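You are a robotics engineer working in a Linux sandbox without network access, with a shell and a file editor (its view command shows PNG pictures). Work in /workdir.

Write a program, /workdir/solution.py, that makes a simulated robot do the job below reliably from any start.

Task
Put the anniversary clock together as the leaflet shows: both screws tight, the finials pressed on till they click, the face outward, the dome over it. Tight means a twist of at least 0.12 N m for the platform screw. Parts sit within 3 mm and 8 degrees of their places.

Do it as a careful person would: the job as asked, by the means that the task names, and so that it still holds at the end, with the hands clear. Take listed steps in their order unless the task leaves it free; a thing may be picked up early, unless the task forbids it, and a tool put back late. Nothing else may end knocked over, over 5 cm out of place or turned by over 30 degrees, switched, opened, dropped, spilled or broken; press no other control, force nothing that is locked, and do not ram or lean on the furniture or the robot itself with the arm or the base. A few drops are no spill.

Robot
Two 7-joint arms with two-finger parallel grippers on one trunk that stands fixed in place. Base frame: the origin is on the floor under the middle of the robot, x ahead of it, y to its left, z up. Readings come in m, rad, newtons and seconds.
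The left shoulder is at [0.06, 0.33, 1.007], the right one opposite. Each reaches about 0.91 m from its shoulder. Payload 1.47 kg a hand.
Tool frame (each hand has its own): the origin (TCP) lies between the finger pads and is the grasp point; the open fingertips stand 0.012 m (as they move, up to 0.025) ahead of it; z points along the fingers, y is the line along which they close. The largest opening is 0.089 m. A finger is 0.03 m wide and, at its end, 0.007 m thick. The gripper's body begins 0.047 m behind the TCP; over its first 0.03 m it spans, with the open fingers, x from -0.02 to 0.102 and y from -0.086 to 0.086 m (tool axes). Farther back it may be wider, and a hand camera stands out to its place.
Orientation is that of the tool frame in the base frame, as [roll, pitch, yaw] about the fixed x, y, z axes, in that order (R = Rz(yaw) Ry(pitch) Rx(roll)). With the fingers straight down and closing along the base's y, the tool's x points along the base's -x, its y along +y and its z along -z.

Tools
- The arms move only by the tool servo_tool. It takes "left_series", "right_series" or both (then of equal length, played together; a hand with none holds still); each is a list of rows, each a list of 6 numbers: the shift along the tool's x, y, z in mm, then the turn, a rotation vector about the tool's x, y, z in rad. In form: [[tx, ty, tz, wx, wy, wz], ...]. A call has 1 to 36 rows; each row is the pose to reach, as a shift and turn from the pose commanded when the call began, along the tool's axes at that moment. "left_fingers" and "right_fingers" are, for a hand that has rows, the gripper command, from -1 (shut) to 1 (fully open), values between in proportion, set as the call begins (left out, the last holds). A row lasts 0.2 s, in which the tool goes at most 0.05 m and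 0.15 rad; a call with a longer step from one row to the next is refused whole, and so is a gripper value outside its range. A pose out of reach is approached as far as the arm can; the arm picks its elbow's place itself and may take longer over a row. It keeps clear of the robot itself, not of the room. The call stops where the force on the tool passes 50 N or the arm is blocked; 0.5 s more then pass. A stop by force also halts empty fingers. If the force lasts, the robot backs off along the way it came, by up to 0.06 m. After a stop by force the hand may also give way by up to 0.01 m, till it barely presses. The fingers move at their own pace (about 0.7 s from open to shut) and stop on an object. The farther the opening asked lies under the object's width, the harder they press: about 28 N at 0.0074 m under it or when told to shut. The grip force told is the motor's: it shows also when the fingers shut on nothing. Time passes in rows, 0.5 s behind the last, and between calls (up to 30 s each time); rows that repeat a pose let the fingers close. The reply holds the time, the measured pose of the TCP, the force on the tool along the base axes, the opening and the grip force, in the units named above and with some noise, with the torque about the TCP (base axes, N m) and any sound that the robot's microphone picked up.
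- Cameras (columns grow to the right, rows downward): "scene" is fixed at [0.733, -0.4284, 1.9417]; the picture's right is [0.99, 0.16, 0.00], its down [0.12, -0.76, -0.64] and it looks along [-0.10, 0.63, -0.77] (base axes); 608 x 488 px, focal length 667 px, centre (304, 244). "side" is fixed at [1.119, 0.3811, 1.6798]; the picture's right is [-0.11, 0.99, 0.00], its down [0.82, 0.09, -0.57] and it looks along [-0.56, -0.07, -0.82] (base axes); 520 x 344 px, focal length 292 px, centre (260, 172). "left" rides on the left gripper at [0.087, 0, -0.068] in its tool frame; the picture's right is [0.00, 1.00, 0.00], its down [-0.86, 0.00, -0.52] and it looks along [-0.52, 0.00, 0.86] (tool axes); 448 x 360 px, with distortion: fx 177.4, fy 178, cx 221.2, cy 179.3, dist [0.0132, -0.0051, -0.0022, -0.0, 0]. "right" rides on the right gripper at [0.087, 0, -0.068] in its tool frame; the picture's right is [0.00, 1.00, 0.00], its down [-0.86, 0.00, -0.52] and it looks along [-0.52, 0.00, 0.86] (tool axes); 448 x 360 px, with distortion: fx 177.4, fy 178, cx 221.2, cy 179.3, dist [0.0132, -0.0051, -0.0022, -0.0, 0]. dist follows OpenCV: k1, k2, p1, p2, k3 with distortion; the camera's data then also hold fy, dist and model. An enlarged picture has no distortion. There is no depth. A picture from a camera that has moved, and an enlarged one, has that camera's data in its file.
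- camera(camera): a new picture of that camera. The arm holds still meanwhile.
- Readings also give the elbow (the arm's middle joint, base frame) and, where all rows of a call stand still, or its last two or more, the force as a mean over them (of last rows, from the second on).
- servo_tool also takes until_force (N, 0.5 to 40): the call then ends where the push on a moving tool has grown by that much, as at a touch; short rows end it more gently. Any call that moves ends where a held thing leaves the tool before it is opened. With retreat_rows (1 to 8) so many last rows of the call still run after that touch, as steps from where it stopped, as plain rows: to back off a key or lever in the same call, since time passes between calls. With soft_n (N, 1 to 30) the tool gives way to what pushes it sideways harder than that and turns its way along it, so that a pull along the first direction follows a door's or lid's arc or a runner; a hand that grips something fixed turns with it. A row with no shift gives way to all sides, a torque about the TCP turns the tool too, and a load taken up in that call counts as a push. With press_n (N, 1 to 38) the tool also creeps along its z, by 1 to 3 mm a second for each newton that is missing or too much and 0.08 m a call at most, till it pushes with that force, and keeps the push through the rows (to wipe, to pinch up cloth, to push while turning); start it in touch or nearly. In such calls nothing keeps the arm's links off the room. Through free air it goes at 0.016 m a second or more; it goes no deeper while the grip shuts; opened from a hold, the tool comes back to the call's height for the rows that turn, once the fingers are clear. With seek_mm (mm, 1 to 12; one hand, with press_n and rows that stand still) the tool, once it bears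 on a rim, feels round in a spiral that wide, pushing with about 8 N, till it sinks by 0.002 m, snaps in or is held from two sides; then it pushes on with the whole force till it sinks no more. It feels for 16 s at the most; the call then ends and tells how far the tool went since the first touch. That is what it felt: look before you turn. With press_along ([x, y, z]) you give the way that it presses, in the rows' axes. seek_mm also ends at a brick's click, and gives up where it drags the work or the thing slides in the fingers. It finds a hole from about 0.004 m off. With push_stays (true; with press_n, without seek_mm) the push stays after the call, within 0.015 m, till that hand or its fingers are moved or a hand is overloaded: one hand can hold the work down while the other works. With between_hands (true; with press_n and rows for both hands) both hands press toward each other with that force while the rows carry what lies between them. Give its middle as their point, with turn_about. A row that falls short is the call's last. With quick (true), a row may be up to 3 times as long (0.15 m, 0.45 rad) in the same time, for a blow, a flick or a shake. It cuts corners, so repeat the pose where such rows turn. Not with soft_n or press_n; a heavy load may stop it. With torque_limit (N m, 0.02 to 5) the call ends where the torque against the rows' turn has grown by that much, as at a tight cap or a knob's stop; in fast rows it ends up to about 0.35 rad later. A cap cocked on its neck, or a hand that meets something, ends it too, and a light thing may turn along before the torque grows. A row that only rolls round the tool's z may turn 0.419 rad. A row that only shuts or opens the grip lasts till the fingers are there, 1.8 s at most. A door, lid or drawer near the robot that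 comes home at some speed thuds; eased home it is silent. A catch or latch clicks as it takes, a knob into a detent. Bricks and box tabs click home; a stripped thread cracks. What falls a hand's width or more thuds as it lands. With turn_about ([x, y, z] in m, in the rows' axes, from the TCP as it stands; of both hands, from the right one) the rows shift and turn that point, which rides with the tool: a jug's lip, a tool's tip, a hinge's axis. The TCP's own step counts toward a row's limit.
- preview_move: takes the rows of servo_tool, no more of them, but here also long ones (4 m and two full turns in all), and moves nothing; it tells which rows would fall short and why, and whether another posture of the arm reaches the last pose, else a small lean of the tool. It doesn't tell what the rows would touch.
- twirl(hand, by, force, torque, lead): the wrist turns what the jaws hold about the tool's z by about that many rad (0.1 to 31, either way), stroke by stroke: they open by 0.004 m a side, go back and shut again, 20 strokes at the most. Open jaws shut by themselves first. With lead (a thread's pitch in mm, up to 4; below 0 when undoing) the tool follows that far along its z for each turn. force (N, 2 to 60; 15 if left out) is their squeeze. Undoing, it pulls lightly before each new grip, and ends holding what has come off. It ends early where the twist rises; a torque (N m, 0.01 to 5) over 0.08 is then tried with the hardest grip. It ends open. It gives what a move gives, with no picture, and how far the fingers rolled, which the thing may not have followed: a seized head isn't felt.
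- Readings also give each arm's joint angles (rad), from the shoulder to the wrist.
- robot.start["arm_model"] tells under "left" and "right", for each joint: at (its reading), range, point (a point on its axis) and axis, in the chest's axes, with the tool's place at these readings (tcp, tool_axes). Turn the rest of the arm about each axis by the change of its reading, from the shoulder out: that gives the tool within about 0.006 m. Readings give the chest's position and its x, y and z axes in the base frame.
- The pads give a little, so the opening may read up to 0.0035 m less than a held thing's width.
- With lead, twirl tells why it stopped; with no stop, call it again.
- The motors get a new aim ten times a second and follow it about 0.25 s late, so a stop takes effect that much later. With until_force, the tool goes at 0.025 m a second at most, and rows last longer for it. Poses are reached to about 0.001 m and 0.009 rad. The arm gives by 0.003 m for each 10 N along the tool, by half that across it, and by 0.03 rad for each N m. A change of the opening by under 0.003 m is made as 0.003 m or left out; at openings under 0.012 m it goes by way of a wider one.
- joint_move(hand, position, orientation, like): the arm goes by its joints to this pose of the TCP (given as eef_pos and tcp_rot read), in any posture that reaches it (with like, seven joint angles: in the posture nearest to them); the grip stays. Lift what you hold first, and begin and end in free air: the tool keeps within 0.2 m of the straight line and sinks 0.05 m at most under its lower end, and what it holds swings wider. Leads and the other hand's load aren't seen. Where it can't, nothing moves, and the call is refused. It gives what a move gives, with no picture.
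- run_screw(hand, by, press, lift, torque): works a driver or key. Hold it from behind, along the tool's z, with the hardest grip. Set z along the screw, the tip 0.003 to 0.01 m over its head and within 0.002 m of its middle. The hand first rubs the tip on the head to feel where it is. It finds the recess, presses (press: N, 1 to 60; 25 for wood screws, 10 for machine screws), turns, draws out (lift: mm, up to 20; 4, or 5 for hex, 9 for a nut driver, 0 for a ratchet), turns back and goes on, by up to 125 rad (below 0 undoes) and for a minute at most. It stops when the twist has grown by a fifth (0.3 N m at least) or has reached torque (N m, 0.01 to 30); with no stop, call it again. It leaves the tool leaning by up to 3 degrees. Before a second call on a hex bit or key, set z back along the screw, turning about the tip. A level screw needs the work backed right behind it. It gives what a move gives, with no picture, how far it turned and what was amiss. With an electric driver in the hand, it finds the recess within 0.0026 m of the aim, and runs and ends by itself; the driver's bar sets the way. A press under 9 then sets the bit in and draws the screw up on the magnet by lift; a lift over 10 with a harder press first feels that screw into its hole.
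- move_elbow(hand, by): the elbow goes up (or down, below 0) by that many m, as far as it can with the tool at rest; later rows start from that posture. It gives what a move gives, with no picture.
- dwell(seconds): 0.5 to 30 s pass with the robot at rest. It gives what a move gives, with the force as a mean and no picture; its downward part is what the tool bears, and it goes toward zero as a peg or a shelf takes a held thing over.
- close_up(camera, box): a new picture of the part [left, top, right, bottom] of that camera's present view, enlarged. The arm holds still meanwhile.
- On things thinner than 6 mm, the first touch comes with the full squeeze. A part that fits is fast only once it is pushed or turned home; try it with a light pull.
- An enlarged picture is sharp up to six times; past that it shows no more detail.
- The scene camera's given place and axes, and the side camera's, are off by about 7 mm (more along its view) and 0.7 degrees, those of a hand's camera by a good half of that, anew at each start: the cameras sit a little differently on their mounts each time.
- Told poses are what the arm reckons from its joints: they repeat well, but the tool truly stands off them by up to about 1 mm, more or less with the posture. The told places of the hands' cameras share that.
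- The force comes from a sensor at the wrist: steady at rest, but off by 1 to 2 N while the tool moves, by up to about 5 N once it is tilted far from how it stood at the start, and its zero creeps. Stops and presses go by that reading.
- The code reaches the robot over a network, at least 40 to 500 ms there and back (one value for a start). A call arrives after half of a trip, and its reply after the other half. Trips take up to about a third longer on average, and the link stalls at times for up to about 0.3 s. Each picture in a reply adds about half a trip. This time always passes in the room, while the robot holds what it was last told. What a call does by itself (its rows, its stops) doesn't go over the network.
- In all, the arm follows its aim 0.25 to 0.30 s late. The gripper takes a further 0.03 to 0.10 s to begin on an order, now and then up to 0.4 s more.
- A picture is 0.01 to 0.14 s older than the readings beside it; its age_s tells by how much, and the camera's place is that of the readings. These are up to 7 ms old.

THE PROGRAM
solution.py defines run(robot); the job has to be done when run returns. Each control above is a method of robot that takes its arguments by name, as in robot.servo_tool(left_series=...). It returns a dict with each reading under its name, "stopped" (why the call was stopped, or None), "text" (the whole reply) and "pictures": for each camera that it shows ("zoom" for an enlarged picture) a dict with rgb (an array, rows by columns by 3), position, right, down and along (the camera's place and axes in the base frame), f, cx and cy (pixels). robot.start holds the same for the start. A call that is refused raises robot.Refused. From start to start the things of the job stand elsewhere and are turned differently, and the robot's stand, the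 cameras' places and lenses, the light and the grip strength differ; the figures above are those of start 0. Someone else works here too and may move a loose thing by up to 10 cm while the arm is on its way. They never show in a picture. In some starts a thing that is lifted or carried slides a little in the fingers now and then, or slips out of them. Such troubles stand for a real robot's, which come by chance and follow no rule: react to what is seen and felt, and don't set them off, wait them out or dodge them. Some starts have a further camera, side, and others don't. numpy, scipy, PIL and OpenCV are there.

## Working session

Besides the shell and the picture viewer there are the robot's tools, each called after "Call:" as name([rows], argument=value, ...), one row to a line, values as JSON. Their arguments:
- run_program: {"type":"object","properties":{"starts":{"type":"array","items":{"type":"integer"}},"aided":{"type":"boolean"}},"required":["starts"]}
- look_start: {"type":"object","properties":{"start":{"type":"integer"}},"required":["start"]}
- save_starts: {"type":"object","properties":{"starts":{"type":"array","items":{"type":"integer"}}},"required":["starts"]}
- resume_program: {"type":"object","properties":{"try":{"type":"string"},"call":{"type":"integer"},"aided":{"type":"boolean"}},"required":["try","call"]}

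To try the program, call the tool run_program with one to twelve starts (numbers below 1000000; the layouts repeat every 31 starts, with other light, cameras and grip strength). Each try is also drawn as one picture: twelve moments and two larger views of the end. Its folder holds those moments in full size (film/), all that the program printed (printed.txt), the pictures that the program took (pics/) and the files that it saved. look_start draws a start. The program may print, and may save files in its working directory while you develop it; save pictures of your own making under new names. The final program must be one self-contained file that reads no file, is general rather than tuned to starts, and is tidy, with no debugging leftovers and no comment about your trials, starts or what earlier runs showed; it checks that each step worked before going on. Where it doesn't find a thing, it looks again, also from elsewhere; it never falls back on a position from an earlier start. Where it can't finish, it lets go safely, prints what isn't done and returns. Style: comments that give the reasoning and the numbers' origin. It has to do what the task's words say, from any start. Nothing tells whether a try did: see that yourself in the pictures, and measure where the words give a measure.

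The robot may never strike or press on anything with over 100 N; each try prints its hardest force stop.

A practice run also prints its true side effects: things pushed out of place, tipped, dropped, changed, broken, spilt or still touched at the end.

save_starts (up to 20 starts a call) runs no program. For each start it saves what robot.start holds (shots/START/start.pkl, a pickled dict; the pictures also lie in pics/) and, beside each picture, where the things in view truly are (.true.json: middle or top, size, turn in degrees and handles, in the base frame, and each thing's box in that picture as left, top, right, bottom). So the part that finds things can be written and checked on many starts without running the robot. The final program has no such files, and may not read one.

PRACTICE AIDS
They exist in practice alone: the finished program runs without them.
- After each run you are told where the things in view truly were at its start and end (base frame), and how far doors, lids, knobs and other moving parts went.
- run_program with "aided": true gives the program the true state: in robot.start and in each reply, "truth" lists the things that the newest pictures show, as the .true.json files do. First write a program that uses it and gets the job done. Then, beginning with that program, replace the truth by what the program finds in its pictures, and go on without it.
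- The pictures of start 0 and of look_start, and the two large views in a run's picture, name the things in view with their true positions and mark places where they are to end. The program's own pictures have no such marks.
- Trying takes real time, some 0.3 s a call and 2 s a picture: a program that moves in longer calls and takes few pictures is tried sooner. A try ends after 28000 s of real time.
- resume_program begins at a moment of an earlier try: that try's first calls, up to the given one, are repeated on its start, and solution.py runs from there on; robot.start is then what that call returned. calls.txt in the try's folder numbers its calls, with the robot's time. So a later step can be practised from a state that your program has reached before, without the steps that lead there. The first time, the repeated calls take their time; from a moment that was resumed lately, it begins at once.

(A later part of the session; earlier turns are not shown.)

View /tmp/a.png

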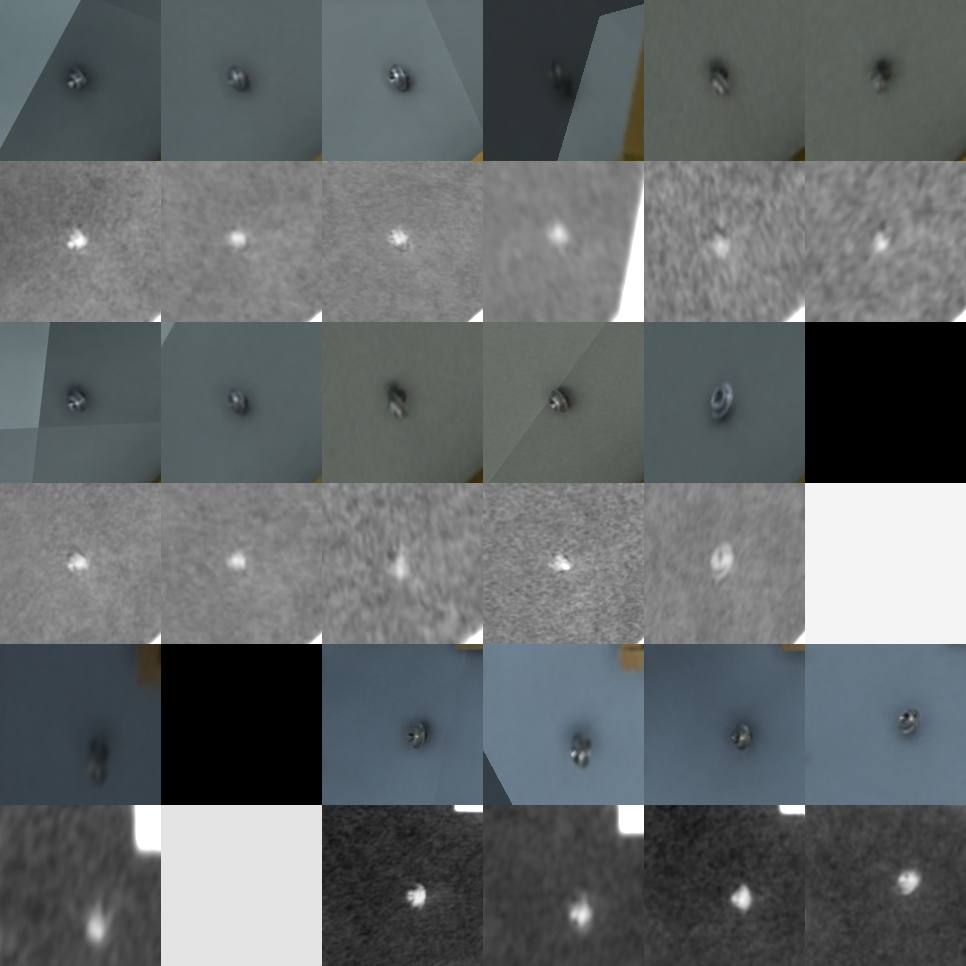

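```bash
cd /workdir; wc -l src/*.py
```

```text
   104 src/a_geom.py
    87 src/b_solid.py
   198 src/c_models.py
   242 src/d_vision.py
   233 src/e_arm.py
   521 src/f_world.py
   293 src/g_find.py
   621 src/h_hands.py
   857 src/i_job.py
  3156 total
```

```bash
cd /workdir; cat src/g_find.py
```

```text
# ---------------------------------------------------------------- finding things on the table

class Chart:
    """A level square as a picture: its columns run along the base's x, its rows along y."""

    def __init__(self, centre, half, step):
        self.step, self.z, self.n = step, centre[2], 2 * int(half / step) + 1
        self.corner = np.array(centre[:2]) - step * (self.n // 2)

    def place(self, pixels):
        pixels = np.asarray(pixels, float)
        return np.concatenate([self.corner + self.step * pixels, np.full((*pixels.shape[:-1], 1), self.z)], -1)

    def places(self):
        return self.place(np.stack(np.meshgrid(np.arange(self.n), np.arange(self.n)), -1))

    def about(self, point, half):
        """The rows and columns round a point."""
        column, row = np.clip((point[:2] - self.corner) / self.step, 0, self.n - 1)
        return tuple(slice(max(int(c - half / self.step), 0), int(c + half / self.step) + 1) for c in (row, column))

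    def lay(self, view, image):
        """An image of that view, as if all that it shows were painted on the square; zero where it shows nothing."""
        return cv2.remap(image, view.project(self.places).astype(np.float32), None, cv2.INTER_LINEAR)

    def cast(self, view, points):
        """Where points come to lie in such an image."""
        eye = view.pose[:3, 3]
        on_square = eye + (points - eye) * ((self.z - eye[2]) / np.minimum(points[:, 2:] - eye[2], -0.02))
        return (on_square[:, :2] - self.corner) / self.step


def paint(image, pixels, value, margin=0):
    ring = cv2.convexHull((np.clip(pixels, -3e4, 3e4) * 16).astype(np.int32))
    cv2.fillConvexPoly(image, ring, value, cv2.LINE_8, 4)
    if margin:
        cv2.polylines(image, [ring], True, value, max(int(2 * margin), 1), cv2.LINE_8, 4)


def grown(mask, by):
    size = 2 * int(round(by)) + 1
    return cv2.dilate(mask.astype(np.uint8), cv2.getStructuringElement(cv2.MORPH_ELLIPSE, (size, size))) > 0


def blueness(view):
    """From 0 to 1. Blue exceeds red by 0.14 of their sum on the boards, and by 0.02 at most on table and walls."""
    r, _, b = cv2.split(view.smooth)
    ratio = (b - r) / (b + r + 16)
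    return np.clip((ratio - np.percentile(ratio, 70) - 0.03) / 0.05, 0, 1)


def find_boards(views, height):
    """Poses of the left and the right board, to about 10 mm; None unless both show."""
    chart = Chart([0.5, 0, height], 1.0, 5 * MM)
    blue = np.max([chart.lay(view, blueness(view)) for view in views], axis=0)
    small = Chart([0, 0, 0], 0.23, chart.step)
    yaws, scores = np.radians(np.arange(0, 90, 2)), []
    for yaw in yaws:
        out = (np.abs(apply(turn(z=-yaw), small.places))[..., :2].max(-1) - 0.1325).astype(np.float32)
        inside, rim = out < 0, (out > 0) & (out < 0.03)
        scores.append(cv2.filter2D(blue, -1, np.float32(inside / inside.sum() - rim / rim.sum())))
    score, found = np.max(scores, axis=0), []
    for _ in range(2):
        row, column = np.unravel_index(score.argmax(), score.shape)
        if score[row, column] < 0.35:
            return None
        found.append((chart.place([column, row]), yaws[np.array(scores)[:, row, column].argmax()], score[row, column]))
        score[lengths(chart.places - found[-1][0]) < 0.27] = 0
    left, right = sorted(found, key=lambda board: -azimuth(board[0]))
    return [max((shift(*place) @ turn(z=yaw) @ quarter for quarter in spins(4)), key=lambda T: T[:3, 0] @ (right[0] - left[0]))
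            for place, yaw, _ in (left, right)]


def match_kernel(image, chart, half, shape, yaws):
    """The best score and pose of a level pattern; shape gives its weights from x and y in its own frame."""
    places, best = Chart([0, 0, 0], half, chart.step).places, (-np.inf, None)
    for yaw in yaws:
        x, y, _ = np.moveaxis(apply(turn(z=-yaw), places), -1, 0)
        within, without = shape(x, y)
        scores = cv2.filter2D(image, -1, np.float32(within / within.sum() - without / without.sum()),
                              borderType=cv2.BORDER_CONSTANT)
        if scores.max() > best[0]:
            best = scores.max(), shift(*chart.place(np.unravel_index(scores.argmax(), scores.shape)[::-1])) @ turn(z=yaw)
    return best


def rough_poses(kind, steps=1):
    """The ways in which a part may be met with, so many times 15 degrees apart."""
    rests = list(kind.rests) + {
        "face": [np.eye(4)],    # in its holder
        "platform": [raised(kind.rests[0], 0.0095), kind.resting(10), kind.resting(20, 90)]}.get(kind.name, [])
    return [yaw @ rest for rest in rests for yaw in ROUND[:1 if kind.round and abs(rest[2, 2]) > 0.999 else None:steps]]


class Search:
    """Views laid onto one chart of the table, in which parts are told by their silhouettes.

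    What stands out from the ground is its redness, (r - g) / (r + g). Counted from the green table's,
    it is -0.02 on the boards, 0.035 on steel and paper and over 0.07 on brass and wood.
    """

    def __init__(self, world, views, centre, half, step):
        self.world, self.chart = world, Chart([*centre[:2], world.table + 4 * MM], half, step)
        self.views, self.red, self.open = views, [], []
        for view in views:
            # The hand fills the picture from 9 degrees under the camera's axis down.
            shown = view.rgb.any(2) & (np.arange(view.size[1])[:, None] < view.centre[1] + 0.16 * view.f)
            steep = lengths(self.chart.places - view.pose[:3, 3]) < 1.7 * (view.pose[2, 3] - self.chart.z)
            red = self.chart.lay(view, view.tones[..., 2]) - view.eye.table_red
            # The table's own tint drifts by up to 0.02 with the angle of view.
            cells = cv2.resize(red, None, fx=step / 0.009, fy=step / 0.009, interpolation=cv2.INTER_AREA)
            self.red.append(red - cv2.resize(np.clip(ndimage.percentile_filter(cells, 30, 9), -0.003, 0.02), red.shape))
            self.open.append(np.float32((self.chart.lay(view, np.float32(shown)) > 0.99) & steep))

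    def keep_to(self, top, leaflet=None):
        """Heed only what lies within this outline of the table's top, and not under the leaflet's easel."""
        mask = np.zeros_like(self.open[0])
        paint(mask, (top - self.chart.corner) / self.chart.step, 1)
        if leaflet:
            mask = np.float32(~grown(mask == 0, 0.008 / self.chart.step))    # the outline may take in a strip of floor
            easel = apply(leaflet.pose, [(s * x, y, 0) for s in SIDES for x, y in ((0.21, 0), (0.28, 0.03), (0.4, 0.4))])
            paint(mask, (easel[:, :2] - self.chart.corner) / self.chart.step, 0)
        self.open = [weights * mask for weights in self.open]

    def explain(self, thing, margin=2 * MM):
        """From now on, pass over the pixels that a known thing accounts for."""
        for view, red, weights in zip(self.views, self.red, self.open):
            for glass in thing.solid.clear:    # it tints what lies behind it, and its glints pass for steel
                behind = np.zeros_like(red)
                paint(behind, self.chart.cast(view, apply(thing.pose, glass.points)), 1)
                red += 0.011 * behind
                weights *= 1 - 0.6 * behind
            left = np.ones_like(weights)
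            for piece in thing.solid.pieces:
                paint(left, self.chart.cast(view, apply(thing.pose, piece.points)), {BLUE: 1, WOOD: 2}.get(piece.stuff, 0),
                      0 if piece.stuff == BLUE else margin / self.chart.step)
            # A part may have dropped onto a holder. Brass is 0.4 yellower than the ground, and wood only 0.17.
            if (left == 2).any():
                yellow = view.tones[..., 0]
                left[left == 2] = self.chart.lay(view, yellow)[left == 2] > np.median(yellow[::8, ::8]) + 0.3
            weights *= left

    def clues(self, k, steel, window=np.s_[:]):
        """+1 where view k shows that stuff, -1 where it shows bare ground, 0 where it can't tell."""
        scale = ([0.008, 0.028, 0.06, 0.09], [-1, 1, 1, -0.5]) if steel else ([0.008, 0.03, 0.07], [-1, 0.7, 1])
        return np.float32(np.interp(self.red[k][window], *scale) * self.open[k][window])

    def mean_red(self):
        return np.float32(sum(np.clip(red, -0.03, 0.06) * weights for red, weights in zip(self.red, self.open))
                          / np.maximum(sum(self.open), 1))

    # ------------------------------------------------------------ the large things

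    def table_top(self):
        """Round the largest patch that is neither reddish, as floor and walls are, nor dark in any view."""
        other = sum(self.open) == 0
        for view, red, weights in zip(self.views, self.red, self.open):
            light = self.chart.lay(view, view.smooth[..., 1])
            other |= (weights > 0) & ((red > 0.015) | (light < 0.55 * np.median(light[weights > 0])))
        bare = np.uint8(~grown(cv2.medianBlur(np.uint8(other), 3), 0.01 / self.chart.step))
        # The boards stand on it, and their wooden edges must not cut it in two.
        boards = np.vstack([apply(board.pose, board.solid.points) for board in self.world.boards])
        paint(bare, (boards[:, :2] - self.chart.corner) / self.chart.step, 1, 0.022 / self.chart.step)
        labels, _ = ndimage.label(bare)
        largest = grown(labels == np.bincount(labels[labels > 0]).argmax(), 0.008 / self.chart.step)
        return self.chart.place(cv2.convexHull(cv2.findNonZero(np.uint8(largest)))[:, 0])[:, :2]

    def leaflet(self):
        """By its lower edge: paper behind it, and bare table before it and beyond its ends; unless its last place fits better."""
        def shape(x, y):
            sheet = (np.abs(x) < 0.21) & (y > 0) & (y < 0.025)
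            return sheet, (np.abs(x) < 0.25) & (np.abs(y) < 0.025) & ~sheet

        facing = azimuth(self.world.centre[:3, 0])
        score, pose = match_kernel(self.mean_red(), self.chart, 0.26, shape, facing + np.radians(np.arange(-30, 31, 1.5)))
        guesses = [known.pose for known in self.world.scenery] + [raised(pose, -4 * MM)] * bool(score > 0.02)
        fits = [fit(LEAFLET, T, self.views, belief([0.02, 0.01, 0.002, 0.03, 0.002, 0.05]), (), 0.015, spacing=10) for T in guesses]
        pose, share = max(fits, key=lambda fitted: fitted[1], default=(None, 0))
        return share > 0.4 and Thing(LEAFLET, pose)

    def dome(self):
        """By the brass ring at its foot; the glass hardly shows."""
        def shape(x, y):
            off = np.abs(np.hypot(x, y) - 0.063)
            return off < 0.002, (off > 0.005) & (off < 0.009)

        score, pose = match_kernel(self.mean_red(), self.chart, 0.075, shape, [0])
        pose[2, 3] = self.world.ground(apply(pose, DOME.points)).max()
        pose, share = fit(DOME, pose, self.views_of(pose[:3, 3], 0.06), reach=0.01, rounds=6)
        return score > 0.008 and share > 0.3 and part("dome", pose)

    # ------------------------------------------------------------ the parts

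    def agreement(self, places):
        """From -1 to 1: how much the views agree that something not yet explained is at these places."""
        total, count = 0, 0
        for view, red, weights in zip(self.views, self.red, self.open):
            at = np.float32(self.chart.cast(view, places.reshape(-1, 3)).reshape(*places.shape[:-1], 2))
            red, weights = (cv2.remap(image, at, None, cv2.INTER_LINEAR) for image in (red, weights))
            total, count = total + np.clip((red - 0.018) / 0.01, -1, 1) * weights, count + weights
        return np.float32(total / np.maximum(count, 1.4))

    def stands_alone(self, point):
        """Up to 2: how clearly something shows within 2 mm of a point, and nothing 10 mm from it."""
        within, without = self.agreement(point + np.multiply.outer([0.002, 0.01], ROUND[:, :3, 0])).mean(1)
        return within - without

    def sites(self):
        """Where the views agree on something low over the ground, the bulkiest first."""
        step, sites = self.chart.step, []
        for height in (4 * MM, 22 * MM):
            places = self.chart.places.copy()
            places[..., 2] = self.world.ground(places) + height
            filled = np.float32(cv2.GaussianBlur(self.agreement(places), (0, 0), 1.5 * MM / step) > 0.35)
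            bulk = cv2.GaussianBlur(filled, (0, 0), 6 * MM / step) * filled
            peaks, found = (bulk == ndimage.maximum_filter(bulk, int(0.014 / step))) & (bulk > 0.04), []
            for place in places[peaks][np.argsort(-bulk[peaks])]:
                found += [place] * all(norm(place - other) > 0.008 for other in found)
            sites += found
        return sites

    def views_of(self, point, radius):
        """The nearest three views in which something round a point is still open to question."""
        window = self.chart.about(point, radius)
        views = [view for view, weights in zip(self.views, self.open) if weights[window].mean() > 0.15]
        return sorted(views, key=lambda view: norm(view.pose[:3, 3] - point))[:3]

    def match(self, solid, poses, reach):
        """The best of these poses, each shifted by up to reach: by what area the views favour it, and the pose."""
        chart, r, best = self.chart, int(reach / self.chart.step), (0.0, None)
        middle = apply(poses[0], solid.middle)
        shown = [self.views.index(view) for view in self.views_of(middle, solid.radius)]
        window = chart.about(middle, 2.5 * solid.radius + reach + 0.01)
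        corner = np.array([window[1].start, window[0].start])
        clues = {k: self.clues(k, solid is SCREW, window) for k in shown}
        pieces = [piece for piece in solid.pieces if piece.stuff != HOLE]
        points, cuts = np.vstack([piece.points for piece in pieces]), np.cumsum([len(piece.points) for piece in pieces])
        for T in poses:
            gain = np.zeros((2 * r + 1,) * 2)
            for k in shown:
                pixels = chart.cast(self.views[k], apply(T, points)) - corner
                low, high = np.floor(pixels.min(0)).astype(int), np.ceil(pixels.max(0)).astype(int) + 1
                if (low >= r).all() and (high + r <= clues[k].shape[::-1]).all():
                    mask = np.zeros((high - low)[::-1], np.float32)
                    for ring in np.split(pixels - low, cuts[:-1]):
                        paint(mask, ring, 1)
                    gain += cv2.matchTemplate(clues[k][low[1] - r:high[1] + r, low[0] - r:high[0] + r], mask, cv2.TM_CCORR)
            gain *= chart.step ** 2 / max(len(shown), 1)
            if gain.max() > best[0]:
                row, column = np.unravel_index(gain.argmax(), gain.shape)
                best = gain.max(), shift((column - r) * chart.step, (row - r) * chart.step) @ T
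        return best

    def identify(self, site, kinds):
        """The part that accounts best for what shows at a site, if its edges bear it out."""
        foot, rivals = shift(*site[:2], self.world.ground(site)), []
        for kind in kinds:
            solid = kind.solid
            _, T = self.match(solid, [foot @ pose for pose in rough_poses(kind)], 0.6 * solid.radius + 4 * MM)
            if T is not None:
                about = shift(*apply(T, solid.middle))
                floors = self.world.floors(about[:3, 3]) | self.world.floors(site)
                rivals.append((*self.match(solid, [raised(about @ turn(z=a) @ inv(about) @ T, floor - foot[2, 3])
                                                   for a in (0, -0.09, 0.09) for floor in floors], 7 * MM), kind))
        best = 0.0, None
        for gain, T, kind in sorted(rivals, key=lambda rival: -rival[0]):
            if gain > max(best[0], 15 * MM ** 2):
                middle, small = apply(T, kind.solid.middle), kind.solid.radius < 0.02
                prior = belief([0.004, 0.004, 0.0006] + [0.03 if small else 0.3] * 2 + [0.3], inv(T) @ shift(*middle))
                T, share = fit(kind.solid, T, self.views_of(middle, kind.solid.radius), prior,
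                               self.world.near(middle, kind.solid.radius + 0.06), 5 * MM, spacing=3)
                if share > 0.35 and gain * share ** 2 > best[0] and self.world.in_base(apply(T, [kind.solid.middle])) < 0:
                    best = gain * share ** 2, part(kind.name, T, share)
        # From afar, steel has hardly an edge on the grey table; but it shows as a lone spot.
        thing, screw, spot = best[1], KINDS["screw"], 0.3 * self.stands_alone(site)
        if not thing and screw in kinds and spot > 0.42:
            thing = part("screw", foot @ screw.rests[0], spot)
        if thing and thing.kind is screw:
            thing.share = max(thing.share, spot)
        return thing

    def parts(self, kinds):
        """Find one part after another; the caller explains each before it asks for the next."""
        for site in self.sites():
            for _ in range(3):
                near = site + Chart([0, 0, 0], 2 * MM, MM).places
                thing = self.agreement(near).mean() > 0.3 and self.identify(site, kinds)
                if not thing:
                    break
                yield thing
```

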